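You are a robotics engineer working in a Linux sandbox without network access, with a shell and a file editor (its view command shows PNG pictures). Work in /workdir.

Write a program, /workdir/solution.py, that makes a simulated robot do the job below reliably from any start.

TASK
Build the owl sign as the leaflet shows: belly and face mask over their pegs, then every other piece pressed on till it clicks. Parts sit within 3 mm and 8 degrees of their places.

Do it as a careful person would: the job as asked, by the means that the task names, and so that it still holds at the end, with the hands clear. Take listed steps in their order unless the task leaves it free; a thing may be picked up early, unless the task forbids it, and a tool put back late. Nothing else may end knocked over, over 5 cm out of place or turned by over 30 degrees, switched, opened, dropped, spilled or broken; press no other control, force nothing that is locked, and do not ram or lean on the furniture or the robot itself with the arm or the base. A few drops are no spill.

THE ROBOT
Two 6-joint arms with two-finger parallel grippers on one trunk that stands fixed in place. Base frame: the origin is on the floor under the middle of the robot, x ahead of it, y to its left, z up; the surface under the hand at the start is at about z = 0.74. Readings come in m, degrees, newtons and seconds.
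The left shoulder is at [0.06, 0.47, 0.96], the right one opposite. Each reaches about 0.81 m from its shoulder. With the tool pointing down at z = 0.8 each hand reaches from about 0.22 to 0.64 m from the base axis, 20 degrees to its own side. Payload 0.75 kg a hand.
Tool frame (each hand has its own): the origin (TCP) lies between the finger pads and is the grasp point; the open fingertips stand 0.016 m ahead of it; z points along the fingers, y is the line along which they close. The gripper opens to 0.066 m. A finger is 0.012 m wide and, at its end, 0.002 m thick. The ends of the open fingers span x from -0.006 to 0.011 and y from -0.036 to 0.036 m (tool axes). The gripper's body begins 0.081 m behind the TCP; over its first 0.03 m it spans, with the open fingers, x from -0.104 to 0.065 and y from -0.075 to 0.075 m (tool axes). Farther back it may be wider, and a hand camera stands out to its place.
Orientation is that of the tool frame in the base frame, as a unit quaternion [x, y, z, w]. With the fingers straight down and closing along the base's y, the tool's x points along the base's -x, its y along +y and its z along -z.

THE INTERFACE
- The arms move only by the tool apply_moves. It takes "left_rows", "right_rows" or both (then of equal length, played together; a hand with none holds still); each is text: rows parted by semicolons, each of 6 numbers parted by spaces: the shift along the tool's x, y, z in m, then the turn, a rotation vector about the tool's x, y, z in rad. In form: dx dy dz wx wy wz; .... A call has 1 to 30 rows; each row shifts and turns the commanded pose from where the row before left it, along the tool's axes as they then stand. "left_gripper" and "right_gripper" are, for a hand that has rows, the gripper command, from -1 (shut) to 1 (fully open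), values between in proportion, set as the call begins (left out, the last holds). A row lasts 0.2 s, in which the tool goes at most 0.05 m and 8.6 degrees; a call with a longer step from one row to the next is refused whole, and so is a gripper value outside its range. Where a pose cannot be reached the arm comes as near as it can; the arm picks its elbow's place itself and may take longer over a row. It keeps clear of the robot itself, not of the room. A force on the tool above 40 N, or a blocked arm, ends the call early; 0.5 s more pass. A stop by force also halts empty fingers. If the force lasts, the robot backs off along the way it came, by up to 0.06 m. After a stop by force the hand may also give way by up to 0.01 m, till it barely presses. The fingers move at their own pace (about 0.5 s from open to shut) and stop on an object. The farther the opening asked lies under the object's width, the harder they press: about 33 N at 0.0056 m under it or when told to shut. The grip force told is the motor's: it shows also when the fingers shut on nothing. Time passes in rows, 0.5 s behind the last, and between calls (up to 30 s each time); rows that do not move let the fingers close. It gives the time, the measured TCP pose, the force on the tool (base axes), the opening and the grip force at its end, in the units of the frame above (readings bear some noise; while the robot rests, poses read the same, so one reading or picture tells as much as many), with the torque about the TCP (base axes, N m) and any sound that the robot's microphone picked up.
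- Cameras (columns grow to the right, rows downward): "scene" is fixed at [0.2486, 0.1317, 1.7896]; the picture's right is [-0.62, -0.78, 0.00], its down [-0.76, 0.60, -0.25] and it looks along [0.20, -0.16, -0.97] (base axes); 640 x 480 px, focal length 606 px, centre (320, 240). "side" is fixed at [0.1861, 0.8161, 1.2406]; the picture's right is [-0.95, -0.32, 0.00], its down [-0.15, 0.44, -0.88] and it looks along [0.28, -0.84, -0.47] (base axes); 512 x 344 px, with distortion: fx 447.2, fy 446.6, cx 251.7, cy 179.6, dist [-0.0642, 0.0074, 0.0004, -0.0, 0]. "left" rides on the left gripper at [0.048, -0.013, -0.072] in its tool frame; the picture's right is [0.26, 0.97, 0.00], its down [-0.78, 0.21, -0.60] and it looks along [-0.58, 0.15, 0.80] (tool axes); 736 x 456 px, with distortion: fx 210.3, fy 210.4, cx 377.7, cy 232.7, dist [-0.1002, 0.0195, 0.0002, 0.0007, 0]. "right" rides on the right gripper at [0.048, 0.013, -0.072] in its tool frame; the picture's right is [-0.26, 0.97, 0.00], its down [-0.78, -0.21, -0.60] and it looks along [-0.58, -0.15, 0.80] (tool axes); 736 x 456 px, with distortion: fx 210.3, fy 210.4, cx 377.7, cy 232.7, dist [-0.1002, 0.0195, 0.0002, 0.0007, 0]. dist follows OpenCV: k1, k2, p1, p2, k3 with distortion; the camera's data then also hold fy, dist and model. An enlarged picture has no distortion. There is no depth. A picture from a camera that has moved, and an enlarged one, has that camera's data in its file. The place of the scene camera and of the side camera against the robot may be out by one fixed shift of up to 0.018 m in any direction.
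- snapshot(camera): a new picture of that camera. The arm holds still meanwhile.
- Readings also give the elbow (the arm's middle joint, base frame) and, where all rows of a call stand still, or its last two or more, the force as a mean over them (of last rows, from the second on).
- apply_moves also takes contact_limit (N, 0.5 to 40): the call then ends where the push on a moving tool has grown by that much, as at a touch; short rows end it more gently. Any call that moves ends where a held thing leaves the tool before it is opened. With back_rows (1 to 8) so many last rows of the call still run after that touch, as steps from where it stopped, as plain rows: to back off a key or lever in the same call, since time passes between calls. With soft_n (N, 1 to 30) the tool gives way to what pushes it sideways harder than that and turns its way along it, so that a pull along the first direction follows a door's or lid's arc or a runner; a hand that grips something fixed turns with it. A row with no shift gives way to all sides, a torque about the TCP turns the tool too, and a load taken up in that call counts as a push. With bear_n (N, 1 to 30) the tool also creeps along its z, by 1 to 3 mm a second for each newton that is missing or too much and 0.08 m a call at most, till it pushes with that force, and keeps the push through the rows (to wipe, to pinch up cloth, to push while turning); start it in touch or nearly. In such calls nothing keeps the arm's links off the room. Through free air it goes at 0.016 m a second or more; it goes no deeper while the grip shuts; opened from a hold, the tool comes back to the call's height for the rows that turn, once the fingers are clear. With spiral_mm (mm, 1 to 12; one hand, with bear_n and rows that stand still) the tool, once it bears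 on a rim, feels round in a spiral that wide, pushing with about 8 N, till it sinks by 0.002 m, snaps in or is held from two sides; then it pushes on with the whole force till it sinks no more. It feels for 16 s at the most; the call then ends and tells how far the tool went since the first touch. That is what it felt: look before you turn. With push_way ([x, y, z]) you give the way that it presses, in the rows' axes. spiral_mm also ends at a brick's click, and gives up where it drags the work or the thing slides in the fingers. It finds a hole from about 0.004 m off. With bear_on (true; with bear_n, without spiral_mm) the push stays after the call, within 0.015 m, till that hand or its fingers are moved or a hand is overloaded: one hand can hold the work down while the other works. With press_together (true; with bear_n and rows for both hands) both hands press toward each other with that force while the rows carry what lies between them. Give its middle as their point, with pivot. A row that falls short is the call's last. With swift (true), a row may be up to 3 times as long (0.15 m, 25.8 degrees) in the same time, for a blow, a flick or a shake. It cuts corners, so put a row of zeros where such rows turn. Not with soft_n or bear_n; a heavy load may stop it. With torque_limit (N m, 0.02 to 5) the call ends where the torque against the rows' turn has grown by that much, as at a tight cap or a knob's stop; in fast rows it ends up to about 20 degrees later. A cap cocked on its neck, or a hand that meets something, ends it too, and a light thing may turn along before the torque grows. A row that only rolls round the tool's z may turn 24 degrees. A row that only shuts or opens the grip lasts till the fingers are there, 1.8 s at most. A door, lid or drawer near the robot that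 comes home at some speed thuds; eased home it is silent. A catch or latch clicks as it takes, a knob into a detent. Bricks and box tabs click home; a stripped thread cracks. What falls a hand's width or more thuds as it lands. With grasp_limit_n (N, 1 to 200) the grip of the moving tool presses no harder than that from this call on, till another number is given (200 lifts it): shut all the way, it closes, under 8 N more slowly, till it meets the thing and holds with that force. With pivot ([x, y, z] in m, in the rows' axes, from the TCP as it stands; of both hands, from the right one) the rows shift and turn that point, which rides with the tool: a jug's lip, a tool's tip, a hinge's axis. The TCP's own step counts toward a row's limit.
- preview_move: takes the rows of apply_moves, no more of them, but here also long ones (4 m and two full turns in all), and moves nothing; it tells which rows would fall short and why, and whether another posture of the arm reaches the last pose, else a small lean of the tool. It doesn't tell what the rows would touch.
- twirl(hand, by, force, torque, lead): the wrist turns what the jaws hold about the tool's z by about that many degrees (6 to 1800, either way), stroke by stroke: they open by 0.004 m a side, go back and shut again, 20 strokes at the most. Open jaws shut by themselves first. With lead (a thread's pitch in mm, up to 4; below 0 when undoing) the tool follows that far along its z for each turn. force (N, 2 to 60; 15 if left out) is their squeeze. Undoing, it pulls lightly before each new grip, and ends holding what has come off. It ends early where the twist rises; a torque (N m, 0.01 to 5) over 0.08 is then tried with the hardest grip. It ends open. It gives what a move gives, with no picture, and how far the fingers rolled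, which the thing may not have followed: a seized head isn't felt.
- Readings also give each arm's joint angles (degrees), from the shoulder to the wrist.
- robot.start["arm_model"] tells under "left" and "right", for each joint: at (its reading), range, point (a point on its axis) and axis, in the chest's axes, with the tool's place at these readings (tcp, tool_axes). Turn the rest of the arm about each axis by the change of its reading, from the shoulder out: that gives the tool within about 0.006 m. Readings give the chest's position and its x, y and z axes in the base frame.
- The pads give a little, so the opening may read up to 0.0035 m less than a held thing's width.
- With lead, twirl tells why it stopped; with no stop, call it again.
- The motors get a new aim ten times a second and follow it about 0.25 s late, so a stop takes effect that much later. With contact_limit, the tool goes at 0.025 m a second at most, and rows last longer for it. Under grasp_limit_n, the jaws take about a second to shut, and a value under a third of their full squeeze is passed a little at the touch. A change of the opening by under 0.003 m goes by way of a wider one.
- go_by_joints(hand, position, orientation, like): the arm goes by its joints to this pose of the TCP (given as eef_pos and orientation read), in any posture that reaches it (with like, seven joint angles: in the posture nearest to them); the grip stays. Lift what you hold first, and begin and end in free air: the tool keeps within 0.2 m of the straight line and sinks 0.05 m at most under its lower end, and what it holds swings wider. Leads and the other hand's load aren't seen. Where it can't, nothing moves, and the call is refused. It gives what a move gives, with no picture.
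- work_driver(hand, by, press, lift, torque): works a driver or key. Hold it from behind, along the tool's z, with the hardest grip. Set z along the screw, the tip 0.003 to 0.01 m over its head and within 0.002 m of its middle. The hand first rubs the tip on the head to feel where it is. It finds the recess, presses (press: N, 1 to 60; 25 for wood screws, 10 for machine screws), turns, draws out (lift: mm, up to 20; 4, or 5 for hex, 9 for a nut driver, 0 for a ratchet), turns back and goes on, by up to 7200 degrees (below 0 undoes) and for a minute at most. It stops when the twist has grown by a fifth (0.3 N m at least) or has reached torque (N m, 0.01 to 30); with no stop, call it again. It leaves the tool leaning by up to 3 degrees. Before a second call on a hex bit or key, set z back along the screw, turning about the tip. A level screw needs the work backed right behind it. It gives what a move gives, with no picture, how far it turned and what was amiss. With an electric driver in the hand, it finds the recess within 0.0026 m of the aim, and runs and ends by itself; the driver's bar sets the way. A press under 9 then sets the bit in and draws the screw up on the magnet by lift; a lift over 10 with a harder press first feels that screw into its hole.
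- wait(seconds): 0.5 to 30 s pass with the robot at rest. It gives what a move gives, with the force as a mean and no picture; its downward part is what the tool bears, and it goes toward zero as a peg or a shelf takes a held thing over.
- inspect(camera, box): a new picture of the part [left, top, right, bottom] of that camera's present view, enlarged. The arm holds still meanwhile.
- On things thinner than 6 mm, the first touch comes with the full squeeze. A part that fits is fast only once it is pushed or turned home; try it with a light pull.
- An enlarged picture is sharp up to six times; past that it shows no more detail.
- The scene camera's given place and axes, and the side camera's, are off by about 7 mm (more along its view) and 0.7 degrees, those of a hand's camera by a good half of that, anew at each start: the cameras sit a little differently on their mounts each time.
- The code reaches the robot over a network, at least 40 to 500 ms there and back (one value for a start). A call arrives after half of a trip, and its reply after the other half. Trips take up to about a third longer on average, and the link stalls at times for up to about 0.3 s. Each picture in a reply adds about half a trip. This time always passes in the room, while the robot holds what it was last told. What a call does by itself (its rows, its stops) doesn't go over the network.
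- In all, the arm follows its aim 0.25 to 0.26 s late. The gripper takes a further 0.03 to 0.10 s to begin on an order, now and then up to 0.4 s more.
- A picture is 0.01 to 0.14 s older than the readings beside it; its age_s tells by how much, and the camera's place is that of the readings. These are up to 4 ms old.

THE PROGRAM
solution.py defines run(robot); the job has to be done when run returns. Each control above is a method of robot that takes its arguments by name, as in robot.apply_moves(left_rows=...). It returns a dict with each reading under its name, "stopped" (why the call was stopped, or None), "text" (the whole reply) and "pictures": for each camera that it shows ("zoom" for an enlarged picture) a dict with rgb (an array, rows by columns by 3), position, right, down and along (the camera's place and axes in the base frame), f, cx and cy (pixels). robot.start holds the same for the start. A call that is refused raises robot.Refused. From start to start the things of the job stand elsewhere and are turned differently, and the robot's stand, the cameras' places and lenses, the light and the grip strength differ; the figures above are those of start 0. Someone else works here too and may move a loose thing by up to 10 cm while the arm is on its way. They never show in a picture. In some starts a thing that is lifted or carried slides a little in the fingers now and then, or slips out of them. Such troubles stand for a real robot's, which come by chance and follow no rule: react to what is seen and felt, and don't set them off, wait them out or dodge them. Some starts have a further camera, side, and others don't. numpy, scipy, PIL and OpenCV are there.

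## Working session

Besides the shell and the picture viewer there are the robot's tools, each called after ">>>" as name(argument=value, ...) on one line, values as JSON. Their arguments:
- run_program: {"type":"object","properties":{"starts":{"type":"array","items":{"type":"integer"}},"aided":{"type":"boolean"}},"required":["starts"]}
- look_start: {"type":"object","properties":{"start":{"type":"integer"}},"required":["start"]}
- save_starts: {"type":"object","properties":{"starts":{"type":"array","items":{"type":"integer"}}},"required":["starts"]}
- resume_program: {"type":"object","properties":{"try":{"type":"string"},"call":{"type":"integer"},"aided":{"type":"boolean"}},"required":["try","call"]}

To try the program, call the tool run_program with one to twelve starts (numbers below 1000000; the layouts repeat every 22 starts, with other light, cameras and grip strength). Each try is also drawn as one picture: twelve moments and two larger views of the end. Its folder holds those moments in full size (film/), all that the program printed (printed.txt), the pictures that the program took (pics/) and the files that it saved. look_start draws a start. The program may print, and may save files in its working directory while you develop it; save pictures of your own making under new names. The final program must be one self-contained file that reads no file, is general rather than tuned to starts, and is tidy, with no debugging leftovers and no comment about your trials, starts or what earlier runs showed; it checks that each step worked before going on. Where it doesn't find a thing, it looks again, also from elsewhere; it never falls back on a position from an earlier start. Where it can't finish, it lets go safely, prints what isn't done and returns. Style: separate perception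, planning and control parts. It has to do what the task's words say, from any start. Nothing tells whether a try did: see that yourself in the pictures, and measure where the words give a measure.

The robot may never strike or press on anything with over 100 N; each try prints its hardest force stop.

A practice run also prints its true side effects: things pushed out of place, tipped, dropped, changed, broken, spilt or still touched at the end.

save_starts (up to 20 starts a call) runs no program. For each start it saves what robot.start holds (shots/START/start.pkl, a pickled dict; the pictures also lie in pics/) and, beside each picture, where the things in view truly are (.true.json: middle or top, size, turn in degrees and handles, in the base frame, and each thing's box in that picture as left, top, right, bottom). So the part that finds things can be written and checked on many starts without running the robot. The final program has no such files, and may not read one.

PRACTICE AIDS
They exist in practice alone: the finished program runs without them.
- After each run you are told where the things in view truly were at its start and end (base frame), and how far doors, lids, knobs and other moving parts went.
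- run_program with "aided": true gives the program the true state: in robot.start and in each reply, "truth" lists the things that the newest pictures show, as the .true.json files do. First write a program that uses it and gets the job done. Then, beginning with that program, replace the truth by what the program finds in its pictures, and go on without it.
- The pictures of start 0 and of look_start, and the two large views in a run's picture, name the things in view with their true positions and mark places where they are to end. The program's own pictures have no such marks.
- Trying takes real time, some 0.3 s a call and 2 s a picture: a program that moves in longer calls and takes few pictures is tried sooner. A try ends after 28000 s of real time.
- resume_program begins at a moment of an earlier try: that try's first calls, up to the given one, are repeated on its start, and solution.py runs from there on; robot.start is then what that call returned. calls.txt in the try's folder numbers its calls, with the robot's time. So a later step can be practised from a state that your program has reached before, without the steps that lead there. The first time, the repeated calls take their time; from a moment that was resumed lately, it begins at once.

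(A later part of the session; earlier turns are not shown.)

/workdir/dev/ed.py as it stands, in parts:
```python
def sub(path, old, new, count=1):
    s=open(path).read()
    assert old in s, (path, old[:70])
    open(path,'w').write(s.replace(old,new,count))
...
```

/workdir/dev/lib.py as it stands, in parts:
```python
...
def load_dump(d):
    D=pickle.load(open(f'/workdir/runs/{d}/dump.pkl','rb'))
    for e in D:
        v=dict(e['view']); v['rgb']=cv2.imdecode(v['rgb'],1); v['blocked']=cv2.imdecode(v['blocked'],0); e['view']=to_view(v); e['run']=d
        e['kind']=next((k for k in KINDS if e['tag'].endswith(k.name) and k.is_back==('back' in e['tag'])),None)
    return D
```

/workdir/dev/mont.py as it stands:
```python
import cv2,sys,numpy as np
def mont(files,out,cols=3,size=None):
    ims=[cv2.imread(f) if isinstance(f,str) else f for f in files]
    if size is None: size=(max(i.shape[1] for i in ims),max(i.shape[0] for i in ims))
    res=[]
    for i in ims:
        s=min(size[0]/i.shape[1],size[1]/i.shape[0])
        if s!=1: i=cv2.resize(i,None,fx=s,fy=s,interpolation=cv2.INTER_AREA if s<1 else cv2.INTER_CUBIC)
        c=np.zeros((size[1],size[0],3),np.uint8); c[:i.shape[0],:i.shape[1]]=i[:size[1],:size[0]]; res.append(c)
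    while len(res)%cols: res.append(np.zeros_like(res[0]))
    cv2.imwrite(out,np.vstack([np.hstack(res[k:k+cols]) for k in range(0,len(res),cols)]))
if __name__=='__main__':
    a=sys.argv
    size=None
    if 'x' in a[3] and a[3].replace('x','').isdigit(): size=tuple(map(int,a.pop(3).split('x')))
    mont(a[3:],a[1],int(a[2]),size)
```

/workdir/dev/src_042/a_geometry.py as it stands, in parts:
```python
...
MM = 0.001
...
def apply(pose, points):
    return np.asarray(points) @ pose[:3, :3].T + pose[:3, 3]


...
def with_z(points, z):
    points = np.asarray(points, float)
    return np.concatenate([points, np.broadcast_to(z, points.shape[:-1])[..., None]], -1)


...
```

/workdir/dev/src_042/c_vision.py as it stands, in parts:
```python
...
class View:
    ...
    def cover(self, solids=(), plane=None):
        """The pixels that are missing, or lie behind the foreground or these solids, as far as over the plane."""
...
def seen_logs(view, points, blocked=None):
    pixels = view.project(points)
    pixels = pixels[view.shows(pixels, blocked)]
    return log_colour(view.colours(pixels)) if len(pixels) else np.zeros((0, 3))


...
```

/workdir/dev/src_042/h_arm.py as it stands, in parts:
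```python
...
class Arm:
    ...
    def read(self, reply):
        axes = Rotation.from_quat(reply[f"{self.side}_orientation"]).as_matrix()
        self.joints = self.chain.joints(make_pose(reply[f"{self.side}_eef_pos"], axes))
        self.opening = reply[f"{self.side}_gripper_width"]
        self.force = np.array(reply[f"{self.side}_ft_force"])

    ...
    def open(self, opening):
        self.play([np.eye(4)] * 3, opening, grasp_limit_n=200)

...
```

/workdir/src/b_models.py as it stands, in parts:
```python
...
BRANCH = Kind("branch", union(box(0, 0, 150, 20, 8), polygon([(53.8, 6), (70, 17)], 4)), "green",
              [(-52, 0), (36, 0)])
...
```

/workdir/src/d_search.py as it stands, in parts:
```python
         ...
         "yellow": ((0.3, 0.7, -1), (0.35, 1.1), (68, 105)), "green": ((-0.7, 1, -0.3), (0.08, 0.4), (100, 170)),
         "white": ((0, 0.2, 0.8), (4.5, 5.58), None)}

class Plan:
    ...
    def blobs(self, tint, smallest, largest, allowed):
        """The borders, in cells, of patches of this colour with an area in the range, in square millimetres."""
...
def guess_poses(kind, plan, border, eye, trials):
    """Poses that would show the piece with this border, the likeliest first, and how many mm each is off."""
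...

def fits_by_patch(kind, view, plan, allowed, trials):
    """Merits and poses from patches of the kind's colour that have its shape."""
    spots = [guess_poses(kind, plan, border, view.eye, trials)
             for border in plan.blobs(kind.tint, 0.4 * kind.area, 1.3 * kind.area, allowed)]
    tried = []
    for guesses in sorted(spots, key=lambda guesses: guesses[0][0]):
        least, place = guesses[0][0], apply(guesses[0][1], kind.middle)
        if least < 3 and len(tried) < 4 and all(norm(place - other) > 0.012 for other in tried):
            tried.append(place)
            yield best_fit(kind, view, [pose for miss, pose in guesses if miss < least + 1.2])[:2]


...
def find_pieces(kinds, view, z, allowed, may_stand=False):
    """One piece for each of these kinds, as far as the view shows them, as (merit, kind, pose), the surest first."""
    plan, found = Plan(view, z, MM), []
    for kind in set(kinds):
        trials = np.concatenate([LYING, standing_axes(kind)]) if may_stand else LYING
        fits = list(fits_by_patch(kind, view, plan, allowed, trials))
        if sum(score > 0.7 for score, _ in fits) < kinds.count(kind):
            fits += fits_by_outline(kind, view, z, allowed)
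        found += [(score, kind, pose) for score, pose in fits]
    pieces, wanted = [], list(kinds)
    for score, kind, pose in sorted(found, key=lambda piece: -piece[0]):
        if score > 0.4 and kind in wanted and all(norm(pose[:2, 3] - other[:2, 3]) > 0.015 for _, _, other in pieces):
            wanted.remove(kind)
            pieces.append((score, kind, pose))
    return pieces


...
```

```bash
cd /workdir; for s in 1116 1120 1117; do echo "== $s"; awk '/=== STEP moon/{f=1} f' runs/045_start$s/out.txt | grep -E "odd|survey|patches|find .* moon|piece moon|SETBACK" | cut -c1-200 | head -22; done
```

```text
== 1116
  79  156.7  mv l park<overview<survey p [ 247.9  528.7 1023.1] err [-2.1 -1.3  3.1 -0.5 -1.4  0.3] F [3.1 0.6 1.2] w 65.6
  85  156.7 plaque overview<survey<locate sup 0.92 n 827 e 0.19 moved [ 0.  0. -0.  0.  0. -0.] 0.1s
  85  156.7 odd moon [553. 253. 767.] t90;
  85  156.7 survey plaque [476.4  27.8 759. ] -89.8 left wing [427.3 365.3 759. ] t1; belly [443.4 192.2 760.1] t3; right wing [279.7  33.1 751.2] t2; eye [260.6 -90.8 750.6] t3; eye [ 353.  -269.3  7
  85  156.7 patches [641. 155.] [545. 261.] [ 534.7 -249.6] [ 580.9 -273.4] [ 410.9 -344.6]
 143  460.5 find search<locate<mount moon 0.85 [371.9  69.4 766. ] t46 n[-0.7 -0.   0.7]
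 143  460.5 find search<locate<mount moon 0.77 [384.  180.  781.7] t6 n[-0.1  0.1  1. ]
 147  492.4 piece moon see_piece<size_up<prepare merit -0.05 moved [ 2.7 -2.2 -3.   3.5 45.7 -8.7] at [385.5  75.1 774.1] tilt 0.0 0.4s
 148  492.4 === SETBACK moon the moon is not where it was
 153  509.2  mv l park<overview<survey p [ 248.4  527.6 1021.9] err [-1.6 -2.4  1.9 -0.9 -1.5  0.2] F [1.4 0.2 1.1] w 65.6
 159  509.2 plaque overview<survey<locate sup 0.92 n 827 e 0.19 moved [ 0.  0. -0.  0.  0. -0.] 0.1s
 159  509.2 odd moon [553. 253. 767.] t90;
 159  509.2 survey plaque [476.4  27.8 759. ] -89.8 left wing [427.3 365.3 759. ] t1; belly [443.4 192.2 760.1] t3; right wing [279.6  33.  751.6] t3; eye [260.6 -90.8 750.7] t3; eye [ 353.  -269.3  7
 159  509.2 patches [641. 155.] [545. 261.] [384.4  82.3] [ 534.8 -249.6] [ 581.6 -273.8] [ 410.8 -344.9]
 219  793.8 find search<locate<mount moon 0.46 [596.4  61.9 750.3] t47 n[0.7 0.  0.7]
 219  793.8 find search<locate<mount moon 0.46 [ 847.2 -271.8  761.1] t17 n[0.3 0.  1. ]
 219  793.8 find search<locate<mount moon 0.53 [371.5 152.  792. ] t6 n[-0.1 -0.   1. ]
 226  856.0 find search<locate<mount moon 0.61 [358.2 165.  758.2] t5 n[0.  0.1 1. ]
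 226  856.0 find search<locate<mount moon 0.71 [380.1 177.6 778.2] t6 n[-0.1  0.1  1. ]
 226  856.0 find search<locate<mount moon 0.75 [386.7 181.4 784. ] t6 n[-0.1  0.1  1. ]
 232  896.2 find search<locate<mount moon 0.59 [369.2 181.9 754.4] t20 n[-0.3  0.1  0.9]
 232  896.2 find search<locate<mount moon 0.65 [359.4 160.1 770.3] t18 n[-0.3  0.1  1. ]
== 1120
  79  158.2  mv l park<overview<survey p [ 247.5  532.1 1021.8] err [-2.5  2.1  1.8 -0.1 -1.1  0.2] F [1.4 0.4 0.2] w 65.6
  85  158.2 plaque overview<survey<locate sup 0.90 n 807 e 0.26 moved [-0.   0.   0.1  0.   0.  -0. ] 0.1s
  85  158.2 odd moon [407. 298. 767.] t90;
  85  158.2 survey plaque [424.7  30.1 759. ] -1.3 belly [323.3 246.  751.1] t2; left wing [526.9 374.3 756.4] t10; right wing [ 441.8 -228.3  759.6] t1; eye [608.7 -64.9 759.2] t1; eye [ 363.7 -163.4
  85  158.2 patches [417. 289.] [517. 262.] [ 834.5 -174.4] [ 448.8 -367. ] [ 404.  -384.2]
 138  408.9 find search<locate<mount moon 0.64 [656.7 298.3 758.2] t9 n[ 0.1 -0.   1. ]
 138  408.9 find search<locate<mount moon 0.61 [632.4 285.4 771.7] t9 n[0.1 0.  1. ]
 142  451.1 find search<locate<mount moon 0.70 [647.2 306.4 768.2] t8 n[ 0.1 -0.   1. ]
 153  556.2 piece moon see_piece<size_up<prepare merit -0.03 moved [   6.3   12.5    7.3  -24.     4.3 -157.9] at [652.1 313.6 776. ] tilt 10.2 0.2s
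 154  556.2 === SETBACK moon the moon is not where it was
 159  570.0  mv l park<overview<survey p [ 248.5  530.1 1025. ] err [-1.5  0.1  5.   0.2 -1.8 -0.1] F [2.2 0.4 0.5] w 65.6
 165  570.0 plaque overview<survey<locate sup 0.90 n 808 e 0.26 moved [ 0.   0.   0.1 -0.   0.   0. ] 0.1s
 165  570.0 odd moon [407. 298. 767.] t90;
 165  570.0 survey plaque [424.7  30.1 759. ] -1.3 belly [323.3 246.  751.1] t3; left wing [526.9 374.3 756.4] t10; right wing [ 441.8 -228.3  759.6] t2; eye [608.7 -64.9 759.2] t1; eye [ 363.7 -163.5
 165  570.0 patches [417. 289.] [517. 262.] [646.4 306.5] [ 834.5 -174.4] [ 449.  -366.9] [ 401.3 -385.3]
 194  699.5 find search<locate<mount moon 0.66 [630.8 248.9 778.5] t21 n[-0.3  0.2  0.9]
 228  863.5 find search<locate<mount moon 0.72 [658.2 298.9 757.6] t8 n[ 0.1 -0.   1. ]
 228  863.5 find search<locate<mount moon 0.70 [643.5 291.8 765.5] t9 n[ 0.2 -0.   1. ]
 235  928.1 find search<locate<mount moon 0.43 [328.  -55.  762.8] t4 n[ 0.1 -0.   1. ]
 243 1027.4 piece moon see_piece<size_up<prepare merit 0.05 moved [ 1.2 -1.6 -0.4 28.4 -6.   7.8] at [643.4 283.8 766.3] tilt 28.8 0.5s
 244 1027.4 === SETBACK moon the moon is not where it was
 249 1045.8  mv l park<overview<survey p [ 249.2  530.4 1023.2] err [-0.8  0.4  3.2 -0.2 -1.9 -0.1] F [1.7 0.8 1.4] w 65.6
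== 1117
  69  156.9  mv l park<overview<survey p [ 249.4  532.5 1022.1] err [-0.6  2.5  2.1 -0.8 -1.6 -0.5] F [ 1.4 -0.2  0.5] w 65.4
  73  156.9 plaque overview<survey<locate sup 0.90 n 800 e 0.30 moved [-0.  -0.   0.1 -0.  -0.  -0. ] 0.1s
  73  156.9 odd beak [ 342. -317.  752.] t38; moon [480. 285. 767.] t90;
  73  156.9 survey plaque [417.2   1.7 759. ] 169.6 belly [610.3  13.1 759.6] t2; left wing [392.4 249.4 759.5] t1; right wing [ 288.8 -281.   753.6] t13; eye [ 443.5 -157.6  759.8] t3; eye [ 586.6 -1
  73  156.9 patches [479. 304.] [ 548.3 -278.2] [ 542.1 -326.4] [458.  410.1]
 124  418.0 find search<locate<mount moon 0.63 [599.5  59.  783.6] t3 n[ 0. -0.  1.]
 130  472.6 find search<locate<mount moon 0.67 [ 553.  -285.3  757.5] t19 n[ 0.3 -0.1  0.9]
 137  548.3 piece moon see_piece<size_up<prepare merit -0.30 moved [ -9.9   0.5   3.5  54.6 -12.8 170.8] at [ 526.5 -273.2  773.9] tilt 17.8 0.2s
 138  548.3 === SETBACK moon the moon is not where it was
 143  561.7  mv r park<overview<survey p [ 248.2 -530.3 1022.5] err [-1.8 -0.3  2.5  0.6 -1.6 -0.1] F [ 1.6 -0.9  1.2] w 66.1
 147  561.7 plaque overview<survey<locate sup 0.89 n 796 e 0.30 moved [-0. -0.  0. -0. -0. -0.] 0.1s
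 147  561.7 odd beak [ 342. -317.  752.] t38; moon [480. 285. 767.] t90;
 147  561.7 survey plaque [417.2   1.7 759. ] 169.6 right wing [ 288.8 -281.1  753.5] t12; belly [610.3  13.1 759.6] t2; left wing [392.4 249.4 759.5] t1; eye [ 443.5 -157.6  759.8] t3; face mask [606
 150  581.3 piece moon see_piece<size_up<prepare merit -0.03 moved [ -3.1   1.   -6.1   0.  -40.1 -31.1] at [ 530.1 -325.1  773.2] tilt 13.7 0.2s
 151  581.3 === SETBACK moon the moon is not where it was
 156  595.1  mv r park<overview<survey p [ 248.8 -530.3 1023.8] err [-1.2 -0.3  3.8  0.2 -1.7 -0. ] F [1.4 0.  1.2] w 66.1
 160  595.1 plaque overview<survey<locate sup 0.90 n 799 e 0.30 moved [-0.  -0.   0.1 -0.  -0.  -0. ] 0.1s
 160  595.1 odd beak [ 342. -317.  752.] t38; moon [480. 285. 767.] t90;
 160  595.1 survey plaque [417.2   1.7 759. ] 169.6 right wing [ 288.8 -281.1  753.4] t12; belly [610.3  13.1 759.6] t2; left wing [392.4 249.4 759.5] t1; eye [ 443.5 -157.6  759.8] t3; face mask [606
 160  595.1 patches [479. 304.] [ 536.6 -327.5] [ 548.3 -278.2] [209.8 534.8]
 207  820.2 find search<locate<mount moon 0.67 [567.2 179.5 783.6] t5 n[-0.  -0.1  1. ]
 210  848.6 find search<locate<mount moon 0.62 [600.   58.7 783.8] t3 n[ 0. -0.  1.]
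```

```bash
cd /workdir && cat dev/t38.py; cat dev/lib.py; awk '/=== STEP moon/{f=1} f' runs/045_start1117/out.txt | grep -E "find|mv" | cut -c1-140 | head -12;  awk '/=== STEP moon/{f=1} f' runs/045_start1120/out.txt | grep -E "find|mv" | cut -c1-140 | head -10; ls runs/045_start1117/ | grep find | head -5; ls runs/045_start1120/ | grep find | head -5;  ls runs/045_start1116/ | grep find | head -9
```

```text
# search views of a run through find_pieces with both faces: t38.py RUN kindname from to
exec(open('/workdir/dev/world.py').read())
run=sys.argv[1]; b,e=rebuild(run,int(sys.argv[3])); w=b.world; kind=[k for k in KINDS if k.name==sys.argv[2] and not k.is_back][0]
if len(sys.argv)>5: w.done=STEPS[:int(sys.argv[5])]
w.loose=[p for p in w.loose if p.kind is not kind]
print([ (t['name'],t['centre'],t['yaw'],t['tilt']) for t in e['truth'] if kind.name in t['name']])

ims=[]; seen=set()
for x in load_dump(run):
    if int(sys.argv[3])<x['n']<int(sys.argv[4]) and x['tag'].split()[0] in ('find','piece') and x['n'] not in seen:
        seen.add(x['n']); t=time.process_time(); R=[]
        for z in (.75,.761,.776): R+=find_pieces(kind.faces,x['view'],z,lambda p:w.may_hold_piece(x['view'],p),True)
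        R.sort(key=lambda r:-r[0])
        print(x['n'],f'{time.process_time()-t:.0f}s',*[f"{m:.2f}{'B' if k.is_back else ''} {(apply(p,k.middle)*1e3).round()} t{np.degrees(tilt_of(p)):.0f};" for m,k,p in R[:3]])
        ims.append(draw(x['view'],R[0][1].model,R[0][2]) if R else x['view'].rgb.astype(np.uint8)[:,:,::-1])
mont(ims[:12],'view/a.jpg',3,(440,272))
import sys,glob,pickle,time,json
for f in sorted(glob.glob('/workdir/src/*.py')): exec(compile(open(f).read(),f,'exec'))
np.set_printoptions(precision=2,suppress=True,linewidth=200)
sys.path.insert(0,'/workdir/dev')
from mont import mont
def draw(view,m,pose,solids=(),reach=.001,im=None):
    if im is None: im=view.rgb.astype(np.uint8)[:,:,::-1].copy()
    e=Edges(view,[view.cover(solids,pose@flat_pose(0,0,m.floor)),view.cover(solids)],m,pose,reach)
    if not len(e.points): return im
    px=view.project(apply(pose,e.points))
    for p,a,b,s in zip(px,np.sum((px-e.pixels)*e.across,-1),e.strength,e.scale):
        cv2.circle(im,tuple(np.rint(p*16).astype(int).tolist()),20,(0,255,0) if abs(a)<max(1,.00025*s) and b>.3 else (0,0,255),-1,cv2.LINE_AA,4)
    return im
def rpose(r,h): return make_pose(r[h+'_eef_pos'],Rotation.from_quat(r[h+'_orientation']).as_matrix())
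def dd(a,b):
    d=difference(a,b); return np.r_[d[:3]*1e3,np.degrees(d[3:])]
def to_view(d):
    v=View.__new__(View); v.foreground=[]; v.__dict__.update(d); v.rgb=v.rgb.astype(np.float32); return v
def load_mosaic(f):
    d,t=pickle.load(open(f,'rb')); return to_view(d),t
def load_dump(d):
    D=pickle.load(open(f'/workdir/runs/{d}/dump.pkl','rb'))
    for e in D:
        v=dict(e['view']); v['rgb']=cv2.imdecode(v['rgb'],1); v['blocked']=cv2.imdecode(v['blocked'],0); e['view']=to_view(v); e['run']=d
        e['kind']=next((k for k in KINDS if e['tag'].endswith(k.name) and k.is_back==('back' in e['tag'])),None)
    return D
  69  156.9  mv l park<overview<survey p [ 249.4  532.5 1022.1] err [-0.6  2.5  2.1 -0.8 -1.6 -0.5] F [ 1.4 -0.2  0.5] w 65.4
  75  176.2  mv l travel<looks<search p [560.8 307.1 811.9] err [ -5.2   3.1 -13.1   0.5   1.8  -0. ] F [-3.3  0.9  1.2] w 65.4
  76  176.2 find search<locate<mount
  77  184.8  mv l travel<looks<search p [480.5 389.3 825.9] err [ 1.5 -1.7  0.9 -0.1 -0.3  0.3] F [ 3.8 -0.8 -0.8] w 65.4
  78  184.8 find search<locate<mount
  79  193.7  mv l travel<looks<search p [391.4 304.8 827.1] err [-0.6  0.8  2.1 -0.2 -0.4 -0.1] F [ 2.2 -1.4 -0.8] w 65.4
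  80  193.7 find search<locate<mount
  81  202.3  mv l travel<looks<search p [478.9 219.  820.7] err [-0.1  2.  -4.3  0.2  0.3 -0.2] F [-2.7  1.8  0.4] w 65.4
  82  202.3 find search<locate<mount
  84  213.1  mv l park<travel<looks p [ 247.9  527.4 1023.2] err [-2.1 -2.6  3.2 -0.2 -1.1  0.5] F [2.1 1.1 1.5] w 65.4
  86  220.9  mv r travel<looks<search p [ 626.6 -279.1  820.9] err [ -6.   -0.8 -15.6  -0.2   1.7   0.1] F [-5.2 -1.3  0.2] w 66.1
  87  220.9 find search<locate<mount
  79  158.2  mv l park<overview<survey p [ 247.5  532.1 1021.8] err [-2.5  2.1  1.8 -0.1 -1.1  0.2] F [1.4 0.4 0.2] w 65.6
  87  177.9  mv l travel<looks<search p [500.5 287.8 816.2] err [-3.5 -1.2 -8.8  0.   1.3 -0.5] F [-3.2  1.4  0.5] w 65.6
  88  177.9 find search<locate<mount
  89  186.5  mv l travel<looks<search p [419.6 375.5 828.2] err [ 2.6 -0.5  3.2 -0.3 -0.8  0.3] F [ 2.7 -0.8 -0.9] w 65.6
  90  186.5 find search<locate<mount
  91  196.1  mv l travel<looks<search p [331.6 288.1 827.3] err [ 1.6 -0.9  2.3 -0.2 -0.   0.1] F [ 0.9 -1.3 -0.3] w 65.6
  92  196.1 find search<locate<mount
  93  204.3  mv l travel<looks<search p [413.4 204.9 817.6] err [-3.6  2.9 -7.4  0.7  0.7 -0.3] F [-2.4  2.1 -0.1] w 65.6
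  94  204.3 find search<locate<mount
  97  222.2  mv l travel<looks<search p [602.8 263.4 822.7] err [ 0.2  1.4 -2.   0.1  0.4  0.4] F [-3.5  1.5  0.1] w 65.6
o0076_find.jpg
o0078_find.jpg
o0080_find.jpg
o0082_find.jpg
o0087_find.jpg
o0088_find.jpg
o0090_find.jpg
o0092_find.jpg
o0094_find.jpg
o0098_find.jpg
o0088_find.jpg
o0090_find.jpg
o0092_find.jpg
o0096_find.jpg
o0098_find.jpg
o0100_find.jpg
o0102_find.jpg
o0107_find.jpg
o0110_find.jpg
```

```bash
cd /workdir && cat dev/mont.py; python3 - <<'E'
import sys,cv2; sys.path.insert(0,'dev')
from mont import mont
fs=[f'runs/045_start1117/o00{n}_find.jpg' for n in (76,78,80,82)]+[f'runs/045_start1120/o00{n}_find.jpg' for n in (88,90,92,94)]+[f'runs/045_start1116/o0{n:03d}_find.jpg' for n in (98,100,102,107)]
mont([cv2.imread(f) for f in fs],'view/a.jpg',4,(400,300))
E
```

```text
import cv2,sys,numpy as np
def mont(files,out,cols=3,size=None):
    ims=[cv2.imread(f) if isinstance(f,str) else f for f in files]
    if size is None: size=(max(i.shape[1] for i in ims),max(i.shape[0] for i in ims))
    res=[]
    for i in ims:
        s=min(size[0]/i.shape[1],size[1]/i.shape[0])
        if s!=1: i=cv2.resize(i,None,fx=s,fy=s,interpolation=cv2.INTER_AREA if s<1 else cv2.INTER_CUBIC)
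        c=np.zeros((size[1],size[0],3),np.uint8); c[:i.shape[0],:i.shape[1]]=i[:size[1],:size[0]]; res.append(c)
    while len(res)%cols: res.append(np.zeros_like(res[0]))
    cv2.imwrite(out,np.vstack([np.hstack(res[k:k+cols]) for k in range(0,len(res),cols)]))
if __name__=='__main__':
    a=sys.argv
    size=None
    if 'x' in a[3] and a[3].replace('x','').isdigit(): size=tuple(map(int,a.pop(3).split('x')))
    mont(a[3:],a[1],int(a[2]),size)
```

View /workdir/view/a.jpg

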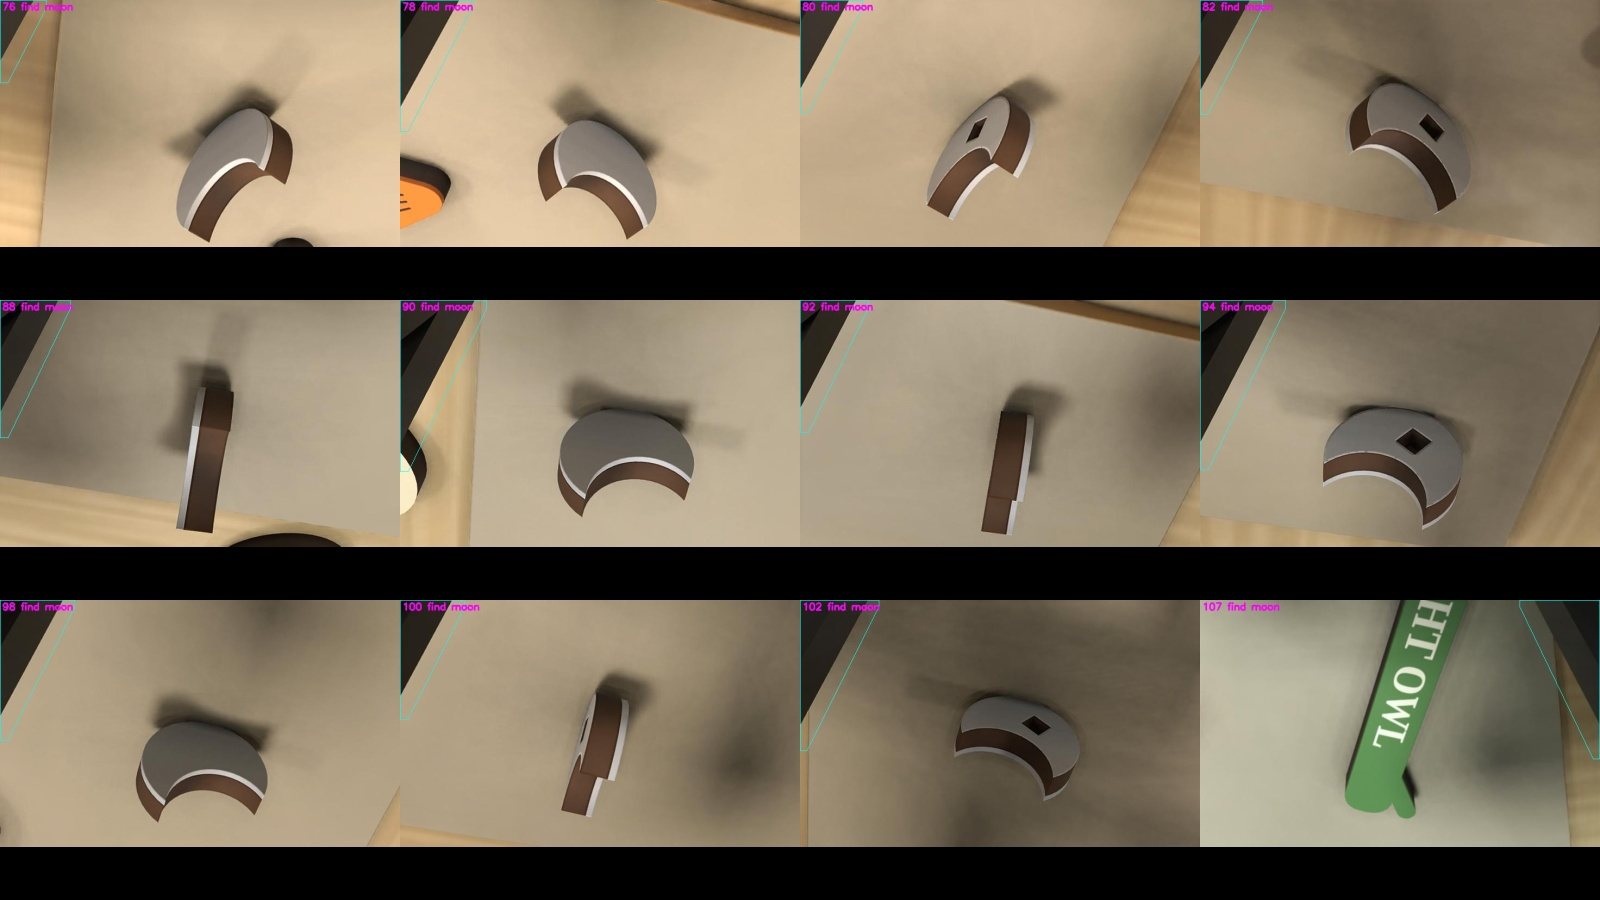

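```bash
cd /workdir && grep -n "blobs\|TINTS\|\.tint" src/*.py && python3 - <<'E'
exec(open('dev/ed.py').read())
p='src/d_search.py'
sub(p,'''         "white": ((0, 0.2, 0.8), (4.5, 5.58), None)}''','''         "white": ((0, 0.2, 0.8), (4.5, 5.58), None), "shaded white": ((-1, 0, 1), (-0.45, 0.05), None)}''')
sub(p,'''def fits_by_patch(kind, view, plan, allowed, trials):
    """Merits and poses from patches of the kind's colour that have its shape."""
    spots = [guess_poses(kind, plan, border, view.eye, trials)
             for border in plan.blobs(kind.tint, 0.4 * kind.area, 1.3 * kind.area, allowed)]
''','''def fits_by_patch(kind, tint, view, plan, allowed, trials):
    """Merits and poses from patches of this colour that have the kind's shape."""
    spots = [guess_poses(kind, plan, border, view.eye, trials)
             for border in plan.blobs(tint, 0.4 * kind.area, 1.3 * kind.area, allowed)]
''')
sub(p,'''        fits = list(fits_by_patch(kind, view, plan, allowed, trials))
''','''        fits = list(fits_by_patch(kind, kind.tint, view, plan, allowed, trials))
        if may_stand and kind.tint == "white":
            fits += fits_by_patch(kind, "shaded white", view, plan, allowed, trials)
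''')
E
cat dev/world.py; (python3 dev/t38.py 045_start1117 moon 73 83; python3 dev/t38.py 045_start1120 moon 85 95;  python3 dev/t38.py 045_start1116 moon 85 103) 2>&1 | cut -c1-200
```

```text
src/b_models.py:67:        self.name, self.shape, self.tint, self.clicks = name, shape, tint, clicks
src/d_search.py:10:TINTS = {"orange": ((1, -0.8, -0.2), (0.22, 0.75), (25, 70)), "red": ((1, -1, 0), (0.25, 0.9), (-30, 28)),
src/d_search.py:53:    def blobs(self, tint, smallest, largest, allowed):
src/d_search.py:55:        weights, span, _ = TINTS[tint]
src/d_search.py:141:    hues = TINTS[kind.tint][2]
src/d_search.py:201:             for border in plan.blobs(kind.tint, 0.4 * kind.area, 1.3 * kind.area, allowed)]
src/d_search.py:213:    edges = plan.channel(TINTS[kind.tint][0])
src/d_search.py:245:                                      plan.blobs(kind.tint, 0.08 * kind.area, 1.3 * kind.area, allowed)], (-1, 2)))
# rebuild the World of a run at a scene view (from dump.pkl); arms are uncalibrated
exec(open('/workdir/dev/lib.py').read())
class FakeRobot:
    def __init__(s,layout): s.start=pickle.load(open(f'/workdir/shots/{layout}/start.pkl','rb'))
def rebuild(run,n):
    D=load_dump(run); S=[e for e in D if e['tag']=='scene']; e=[e for e in S if e['n']<=n][-1]
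    b=Builder(FakeRobot(int(run.split('start')[1])%22)); S=[e for e in S]; v=S[0]['view']
    board=find_board(v,PLAQUE_TOP-THICKNESS); w=b.world=World(e['pose'],board,find_leaflet(v,board[2,3]-BOARD_THICKNESS))
    w.done=STEPS[:e['done']]
    b.overview=lambda:e['view']; b.survey()
    return b,e
def sketch(b,name,extra=(),lines=()):
    w=b.world; S=1400; im=np.full((int(.7*S),int(1.1*S),3),255,np.uint8)
    P=lambda p:np.rint(np.stack([(.55-p[...,1])*S,(.9-p[...,0])*S],-1)).astype(np.int32)
    poly=lambda p,c,t=1:cv2.polylines(im,[P(p)],True,c,t,cv2.LINE_AA)
    poly(apply(w.board,BOARD_SLAB[1]),(0,160,200)); poly(apply(w.plaque,PLAQUE_LAYERS[0][1]),(200,80,0))
    poly(apply(w.leaflet,np.array([(0,-.215,0),(0,.215,0),(.05,.215,0),(.05,-.215,0)])),(120,120,120))
    for p in w.loose: poly(apply(p.pose,p.kind.ring),(0,0,0))
    for a in b.arms: poly(a.chain.shoulder+.74*TRIAL_YAWS[:,:,0],(200,200,255))
    for ring in extra: poly(ring,(0,0,255))
    for l in lines: cv2.arrowedLine(im,tuple(P(l[0]).tolist()),tuple(P(l[-1]).tolist()),(0,150,0),2)
    cv2.imwrite(name,im)
[('owl moon', [0.48, 0.285, 0.767], 150.0, 90)]
76 3s 0.82 [480. 300. 762.] t90; 0.82 [480. 300. 762.] t90; 0.82 [480. 300. 762.] t90;
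78 2s 0.79 [480. 300. 763.] t90; 0.79 [480. 300. 763.] t90; 0.79 [480. 300. 763.] t90;
80 3s 0.84B [477. 291. 762.] t90; 0.83B [477. 291. 761.] t90;
82 4s 0.69B [477. 293. 761.] t91; 0.69B [477. 293. 761.] t91; 0.67B [477. 293. 762.] t90;
[('owl moon', [0.407, 0.298, 0.767], -177.0, 90)]
88 3s
90 4s
92 3s
94 3s 0.78B [420. 285. 764.] t91;
[('owl moon', [0.553, 0.253, 0.767], 175.0, 90)]
88 4s
90 4s
92 5s
96 3s
98 3s 0.57 [542. 257. 759.] t93; 0.49 [541. 250. 756.] t4;
100 3s
102 3s 0.82B [540. 251. 764.] t90;
```

```bash
cd /workdir && sed -n 1,135p src/b_models.py; awk '/=== FLIP branch/{f=1} f' runs/045_start1108/out.txt | grep -E "===|odd|patches|find|piece|load|pick|rest|nudge" | cut -c1-170 | head -40
```

```text
# ----------------------------------------------------------------------------
# The kit: shapes in millimetres, with z = 0 on a thing's coloured top
# ----------------------------------------------------------------------------

THICKNESS = 10 * MM
PEG_LENGTH = 8 * MM
OTHER_FACE = make_pose(-THICKNESS * UP, np.diag([-1.0, 1, -1]))


class Face:
    """A level face of one colour, and the edge of it that pictures show."""

    def __init__(self, shape, top, bottom, edge=None):
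        self.shape, self.top, self.bottom, self.edge = shape, top, bottom, edge or shape


class Model:
    """Points and outward normals along the edges of a thing's faces, and along the foot of its wall.

    The colour of the top runs down the outer wall by the height of the band. Edges that face a rare way weigh more.
    """

    def __init__(self, faces, extent, spacing, shade, feet, band=0.0):
        self.shade, self.floor = shade, -band
        rows = []
        for number, face in enumerate(faces):
            for rank, border in enumerate(sorted(outlines(face.edge, extent, spacing), key=len, reverse=True)):
                normals = unit(slope(face.edge, border))
                aside = 0.5 * normals[:, ::-1] * (-1, 1)
                smooth = np.sum(unit(slope(face.edge, border + aside))
                                * unit(slope(face.edge, border - aside)), 1) > 0.85
                for is_foot in range(2 if feet and rank == 0 else 1):
                    height, paint = (face.bottom, 0) if is_foot else (face.top, band * (rank == 0))
                    rows += [(*point * MM, height * MM, *normal, 0, number, paint, is_foot)
                             for point, normal in zip(border[smooth], normals[smooth])]
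        rows = np.array(rows)
        self.points, self.normals, self.face_index = rows[:, :3], rows[:, 3:6], rows[:, 6].astype(int)
        self.band, self.is_foot = rows[:, 7], rows[:, 8] > 0
        squares = self.normals[:, :2] ** 2
        self.weights = np.mean(squares / squares.mean(0), 1) * np.where(self.is_foot, 0.3, 1.0)
        axis = np.arange(-extent, extent, 2 * spacing)
        grid = np.stack(np.meshgrid(axis, axis), -1).reshape(-1, 2)
        self.inner_points = [with_z(grid[face.shape(grid) < -2.5], face.top) * MM for face in faces]
        self.neighbours = np.array([np.argsort(norm(self.inner_points[face] - point))[:21]
                                    for face, point in zip(self.face_index, self.points)])

    def top_at(self, place):
        """A sparser model of the top alone, moved to this place."""
        moved, keep = copy.copy(self), np.flatnonzero(~self.is_foot)[::3]
        for name in ("points", "normals", "face_index", "band", "is_foot", "weights", "neighbours"):
            setattr(moved, name, getattr(self, name)[keep])
        moved.points, moved.normals = apply(place, moved.points), moved.normals @ place[:3, :3].T
        moved.inner_points = [apply(place, points) for points in self.inner_points]
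        moved.floor = self.floor + place[2, 3]
        return moved


class Kind:
    """One sort of piece: its outline, colour, sockets, engraved lines, and the outline that fingers meet.

    A piece that lies upside down is of a kind of its own, the back of its front.
    """

    def __init__(self, name, shape, tint, sockets, cuts=(), lines=(), clicks=True, felt=None, front=None):
        self.name, self.shape, self.tint, self.clicks = name, shape, tint, clicks
        self.front, self.is_back, self.faces = front or self, front is not None, [self]
        if clicks and not self.is_back:
            self.faces.append(Kind(name, mirrored(shape), tint, np.multiply(sockets, (-1, 1)),
                                   felt=mirrored(felt or shape), front=self))
        self.engraving = with_z(np.reshape(lines, (-1, 2)), 0.0) * MM
        self.sockets = with_z(sockets, -10.0) * MM
        self.model = Model([Face(without(shape, *cuts), 0, -8 if self.is_back else -10)], 80, 1.0, 0.35, feet=True,
                           band=2 * MM * (clicks and not self.is_back))
        self.ring, self.felt_ring = (with_z(outlines(s, 80, 2.0)[0], 0.0) * MM for s in (shape, felt or shape))
        self.middle, self.area = centroid(self.ring[:, :2] / MM)
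        self.middle = with_z(self.middle, 0.0) * MM
        self.radius = norm(self.ring - self.middle).max()

    def solid(self, pose):
        """The lower and the upper ring of the piece at this pose."""
        return apply(pose, np.stack([self.ring - THICKNESS * UP, self.ring]))


WING_SHAPE = polygon([(-6, 27), (0.2, 27.8), (8.1, 13.6), (8.3, -12.9), (0, -31), (-5.7, -20.4), (-9.6, 9)], 8)
FEATHERS = np.array([np.linspace(a, b, 10) for x, tip in ((-8, -3.7), (-1, -0.2), (6, 3.3))
                     for a, b in (((x, 19), (x + 2.5, -3)), ((x + 2.5, -3), (tip, -25.5)))])
SCALLOPS = [(x + 4.7 * np.cos(a), y - 4.7 * np.sin(a)) for a in np.linspace(0.3, np.pi - 0.3, 7)
            for x, y in ((-11, 8.3), (0, 8.3), (11, 8.3), (-16, -1.7), (-5.5, -1.7), (5.5, -1.7), (16, -1.7))]
BELLY = Kind("belly", ellipse(0, 0, 26, 33), "white", [(0, 16), (0, -16)],
             [ellipse(0, 16, 3.3), ellipse(0, -16, 3.3)], SCALLOPS, clicks=False)
MASK = Kind("face mask", union(ellipse(29, 0, 26.5), ellipse(-29, 0, 26.5), ellipse(0, -12, 17, 27)), "white",
            [(29, 0), (-29, 0), (0, -22)],
            [ellipse(29, 0, 3.3), ellipse(-29, 0, 3.3), box(0, -22, 8.3, 8.3)], clicks=False)
RIGHT_WING = Kind("right wing", WING_SHAPE, "orange", [(0.3, 15.4), (0.3, -18.6)], lines=FEATHERS)
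LEFT_WING = Kind("left wing", mirrored(WING_SHAPE), "orange", [(-0.3, 15.4), (-0.3, -18.6)],
                 lines=FEATHERS * (-1, 1))
BEAK = Kind("beak", polygon([(0, 12.84), (9.92, 7.69), (0, -13.04), (-9.92, 7.69)], 1.69), "red", [(0, 2.3)])
EYE = Kind("eye", ellipse(0, 0, 18.5), "yellow", [(0, 0)], [ellipse(0, 0, 9)])
MOON = Kind("moon", without(ellipse(0, 0, 20), ellipse(-16.72, 5.71, 16.43)), "white", [(8, 0)],
            felt=without(ellipse(0, 0, 20), ellipse(-22.9, 7.8, 16.43)))
BRANCH = Kind("branch", union(box(0, 0, 150, 20, 8), polygon([(53.8, 6), (70, 17)], 4)), "green",
              [(-52, 0), (36, 0)])
KINDS = [face for kind in (BELLY, MASK, LEFT_WING, RIGHT_WING, BEAK, EYE, MOON, BRANCH) for face in kind.faces]

EAR = polygon([(39.3, 78.2), (64, 100), (64, 44.4)])
BODY = union(ellipse(0, 46, 64, 40), ellipse(0, -18, 50, 64), EAR, mirrored(EAR))
BAR = box(-4, -89, 130, 12, 5)
BASE = box(0, 0, 216, 220, 20)
PADS = [box(x, -27, 14, 56, 6) for x in (-37, 37)]
STARS = union(*[star(x, y, radius + 0.25, 0.43) for x, y, radius in
                [(-85, 85, 7), (0, 99, 4), (-88, 20, 5), (90, 12, 6), (-82, -50, 6), (86, -40, 4)]])
SKY = without(BASE, BODY, BAR)
PLAQUE = Model([Face(SKY, 0, -10, BASE), Face(SKY, 0, 0, lambda p: -STARS(p)), Face(BODY, 3, 0), Face(BAR, 3, 0)],
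               115, 2.0, 0.7, feet=False)

PEGS = [(ellipse(x, y, 3), top) for x, y, top in
        [(-29, 46, 21), (29, 46, 21), (0, -20, 11), (0, -52, 11), (-37, -10, 21), (-37, -44, 21), (37, -10, 21),
         (37, -44, 21), (-52, -89, 11), (36, -89, 11)]] + [(box(0, 24, 8, 8), 21), (box(92, 78, 8, 8), 8)]
BOARD = box(0, 0, 270, 680)
LEAFLET = box(125, 0, 250, 420)

# The leaflet's steps: each piece, and where its top ends up on the plaque.
STEPS = [(kind, flat_pose(x * MM, y * MM, z * MM)) for kind, x, y, z in [
    (BELLY, 0, -36, 13), (MASK, 0, 46, 13), (LEFT_WING, -36.7, -25.4, 23), (RIGHT_WING, 36.7, -25.4, 23),
    (BEAK, 0, 21.7, 23), (EYE, -29, 46, 23), (EYE, 29, 46, 23), (MOON, 84, 78, 10), (BRANCH, 0, -89, 13)]]


def prism(shape, extent, bottom, top, spacing=3.0):
    ring = outlines(shape, extent, spacing)[0]
    return np.stack([with_z(ring, float(bottom)), with_z(ring, float(top))]) * MM


def slab(x, y, bottom, top):
 115  231.4 === FLIP branch
 121  240.2 odd
 121  240.2 pick branch cost 5.8 right q [ 7. 51. 74. 46. 59. 81.] tip [-12.5  -0.   -5.1] lean -36 w 20.0 0.4s
 123  249.4 piece branch see_piece<size_up<prepare merit 0.91 moved [-0.8 -1.4 -2.4 -3.3 -6.3 -0.4] at [ 562.3 -271.8  758.9] tilt 0.7 0.1s
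 123  249.4 pick branch cost 5.9 right q [ 8. 48. 81. 46. 51. 77.] tip [-12.5   0.   -5.1] lean -34 w 20.0 0.4s
 132  262.3 load branch sup 0.96 n 252 e 0.29 moved [-0.4  1.5  0.7 -0.7  0.2  0.4] tilt 1.8 tip [-14.    0.3  -7.3] 0.0s
 132  262.3 rest 1.5241170177219887
 140  280.4 === STEP branch
 146  289.5 odd branch [ 304. -259.  751.] t176;
 146  289.5 pick branch cost 0.2 right q [ 46.  22. 119.  -8.  43. -35.] tip [14.1 -0.  -7.1] lean -7 w 20.0 0.4s
 148  300.4 piece branch see_piece<size_up<prepare merit 0.82 moved [ -1.9  -3.1 -18.6   0.    2.4   0.1] at [ 301.3 -265.4  754.1] tilt 3.1 1.0s
 148  300.4 pick branch cost 0.2 right q [ 45.  26. 118.  -6.  42. -37.] tip [14.1  0.  -7.1] lean -7 w 20.0 0.4s
 157  314.9 load branch sup 0.99 n 191 e 0.13 moved [-0.5 -1.3  1.2  1.2  0.4  0.4] tilt 3.9 tip [15.1 -0.3 -8.2] 0.0s
 160  324.5 load branch sup 0.99 n 194 e 0.06 moved [-0.  -0.6 -0.2  0.3  0.1 -0.1] tilt 0.4 tip [14.5 -0.2 -7.9] 0.0s
 174  338.6 load branch sup 0.99 n 195 e 0.07 moved [-0.  -0.3  0.   0.6 -0.2 -0.1] tilt 0.2 tip [14.3 -0.2 -7.8] 0.0s
 185  350.2 load branch sup 0.99 n 193 e 0.05 moved [-0.1 -0.3 -0.1  0.1  0.  -0. ] tilt 0.6 tip [14.  -0.1 -7.7] 0.0s
 198  363.8 load branch sup 0.99 n 193 e 0.09 moved [ 0.  -0.2  0.3  0.4  0.3  0. ] tilt 0.8 tip [13.9 -0.1 -7.9] 0.0s
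 209  375.5 === SETBACK branch the branch does not go over its pegs
 222  401.6 === STEP branch
 227  407.2 odd branch [ 303. -260.  751.] t176;
 227  407.2 pick branch cost 0.3 right q [ 44.  26. 119.  -6.  43. 142.] tip [14.1  0.  -7.1] lean 8 w 20.0 0.5s
 230  425.2 piece branch see_piece<size_up<prepare merit 0.72 moved [-2.1 -0.8  2.8  1.7 -0.   0.3] at [ 299.8 -266.5  755.3] tilt 4.1 1.1s
 231  425.2 find see_piece<size_up<prepare branch 0.68 [ 299.4 -264.6  755.2] t4 n[ 0.  -0.1  1. ]
 231  425.2 piece branch see_piece<size_up<prepare merit 0.71 moved [ 0.1  0.9  0.3 -0.3 -0.1  0. ] at [ 299.9 -266.4  755.2] tilt 4.1 0.9s
 231  425.2 pick branch cost 0.3 right q [ 44.  24. 120.  -4.  41. 140.] tip [14.1 -0.  -7.1] lean 6 w 20.0 0.5s
 240  441.9 load branch sup 0.71 n 175 e 0.14 moved [-0.6 -0.2  0.4  0.6  0.2  0.6] tilt 4.7 tip [12.9  0.4 -8.7] 2.4s
 243  453.8 load branch sup 0.73 n 176 e 0.21 moved [ 0.2 -0.  -0.5  0.4  0.1 -0. ] tilt 0.3 tip [12.9  0.2 -8.1] 2.2s
 258  471.1 load branch sup 0.73 n 179 e 0.20 moved [ 0.1  0.   0.1 -0.2  0.3 -0.3] tilt 0.4 tip [13.   0.3 -8.2] 2.0s
 270  485.8 load branch sup 0.73 n 177 e 0.19 moved [ 0.   0.1 -0.1 -0.3  0.2 -0.1] tilt 0.5 tip [13.   0.3 -8.2] 2.4s
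 281  500.0 load branch sup 0.73 n 179 e 0.18 moved [ 0.   0.   0.  -0.  -0.1 -0. ] tilt 0.5 tip [13.   0.3 -8.2] 2.6s
 293  515.3 === SETBACK branch the branch does not go over its pegs
 305  539.8 === STEP branch
 311  548.4 odd branch [ 303. -259.  751.] t176;
 311  548.4 pick branch cost 1.5 right q [ 49.  36. 101. -14.  73. -32.] tip [-2.5  0.  -5.1] lean -31 w 20.0 0.7s
 313  561.4 piece branch see_piece<size_up<prepare merit 0.78 moved [ -2.2  -2.2 -15.2  -0.7  -6.5  -0.4] at [ 299.6 -264.6  755.3] tilt 3.3 1.0s
 313  561.4 pick branch cost 1.7 right q [ 52.  36. 105. -18.  67. -24.] tip [-2.5 -0.  -5.1] lean -32 w 20.0 0.5s
 323  576.5 load branch sup 0.94 n 223 e 0.09 moved [ 0.5 -1.2  0.3  1.   1.   0.1] tilt 4.3 tip [-1.6 -0.3 -6.7] 0.0s
 326  587.5 load branch sup 0.90 n 223 e 0.11 moved [-0.1 -0.2 -1.8 -1.7  0.7  0.2] tilt 2.9 tip [-1.9 -0.2 -4.9] 1.1s
 338  601.0 load branch sup 0.91 n 205 e 0.14 moved [-0.1  0.2  0.1 -0.2 -0.7  0. ] tilt 0.7 tip [-1.7 -0.1 -5. ] 0.7s
 351  615.1 load branch sup 0.91 n 198 e 0.19 moved [ 0.1  0.2 -2.4 -1.9  0.8 -0.3] tilt 1.9 tip [-1.6 -0.2 -2.5] 0.7s
```

```bash
cd /workdir && grep -n "def seen_logs" -A8 src/c_vision.py; cat > dev/t39.py <<'E'
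exec(open('/workdir/dev/lib.py').read())
pts=with_z(np.stack(np.meshgrid(np.arange(-50,50,.7),np.arange(-5,5.1,1.25)),-1).reshape(-1,2),0.)*MM
def stat(v,pose):
    l=seen_logs(v,apply(pose,pts),v.cover())
    return len(l),(np.percentile(l[:,0],90)-np.percentile(l[:,0],25)) if len(l) else 0
for run in sys.argv[1:]:
    D=load_dump(run); out=[]
    for e in D:
        if e['tag']=='piece branch': n,s=stat(e['view'],e['pose']); out.append(f"p{e['n']}:{s:.2f}({n})")
    S=[e for e in D if e['tag']=='scene']
    for e in (S[2],S[-1]):
        for m,k,p in find_pieces([BRANCH],e['view'],.756,lambda p:np.ones(p.shape[:-1],bool)):
            n,s=stat(e['view'],p); out.append(f"s{e['n']}:{s:.2f}")
    print(run,*out,flush=True)
E
python3 dev/t39.py 045_start1108 $(ls runs | grep -E "^042") $(ls runs | grep -E "^039" | head -6)
```

```text
80:def seen_logs(view, points, blocked=None):
81-    pixels = view.project(points)
82-    pixels = pixels[view.shows(pixels, blocked)]
83-    return log_colour(view.colours(pixels)) if len(pixels) else np.zeros((0, 3))
84-
85-
86-def likeness(colours, reference, shade):
87-    """From 0 to 1, how well log colours agree with a reference that may be shaded by this much."""
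88-    gap = colours - reference
045_start1108 p148:0.44(1287) p230:0.38(1287) p231:0.39(1287) p313:0.43(1287) s47:0.63 s311:0.09
042_start1103 s56:0.70 s604:0.72
042_start1106 p471:0.95(1287) s68:1.01 s469:1.01
042_start1108 p381:0.97(1287) p382:0.87(1287) s47:0.63 s379:0.63
042_start1110 p394:0.93(1287) s56:0.63 s392:0.63
042_start1111 p506:0.96(1287) s57:0.56 s503:0.55
042_start1113 p365:0.81(1287) p386:1.03(1287) s49:0.87 s362:0.86
042_start1114 p583:1.07(1287) p604:0.74(1287) s67:0.73 s580:0.73
042_start1115 p568:1.08(1287) s68:0.77 s565:0.77
042_start1116 p414:1.12(1287) s55:0.64 s411:0.65
042_start1117 p391:0.84(1287) p392:0.80(1287) p415:0.86(1287) s48:0.65 s389:0.64
042_start1120 p387:0.90(1287) p388:0.80(1287) s58:0.82 s385:0.81
042_start1121 p397:0.75(1287) p418:0.82(1287) s47:0.70 s415:0.69
039_start1100 p390:0.74(1287) p417:0.76(1287) s75:0.57 s387:0.58
039_start1101 p428:0.90(1287) s57:0.80 s426:0.80
039_start1102 p418:0.82(1287) p438:1.10(1287) s55:0.70 s415:0.70
039_start1103 s56:0.71 s533:0.71
039_start1104 p509:0.88(1287) p511:0.79(1287) s48:0.80 s507:0.80
039_start1105 p617:0.63(1287) s56:0.69 s614:0.69
```

```bash
cd /workdir && python3 - <<'E'
import sys,cv2; sys.path.insert(0,'dev')
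from mont import mont
fs=[f'runs/045_start1108/o0{n}_piece.jpg' for n in (123,148,230,313)]
mont([cv2.imread(f) for f in fs],'view/a.jpg',2,(560,350))
E
```

```text
(no output)
```

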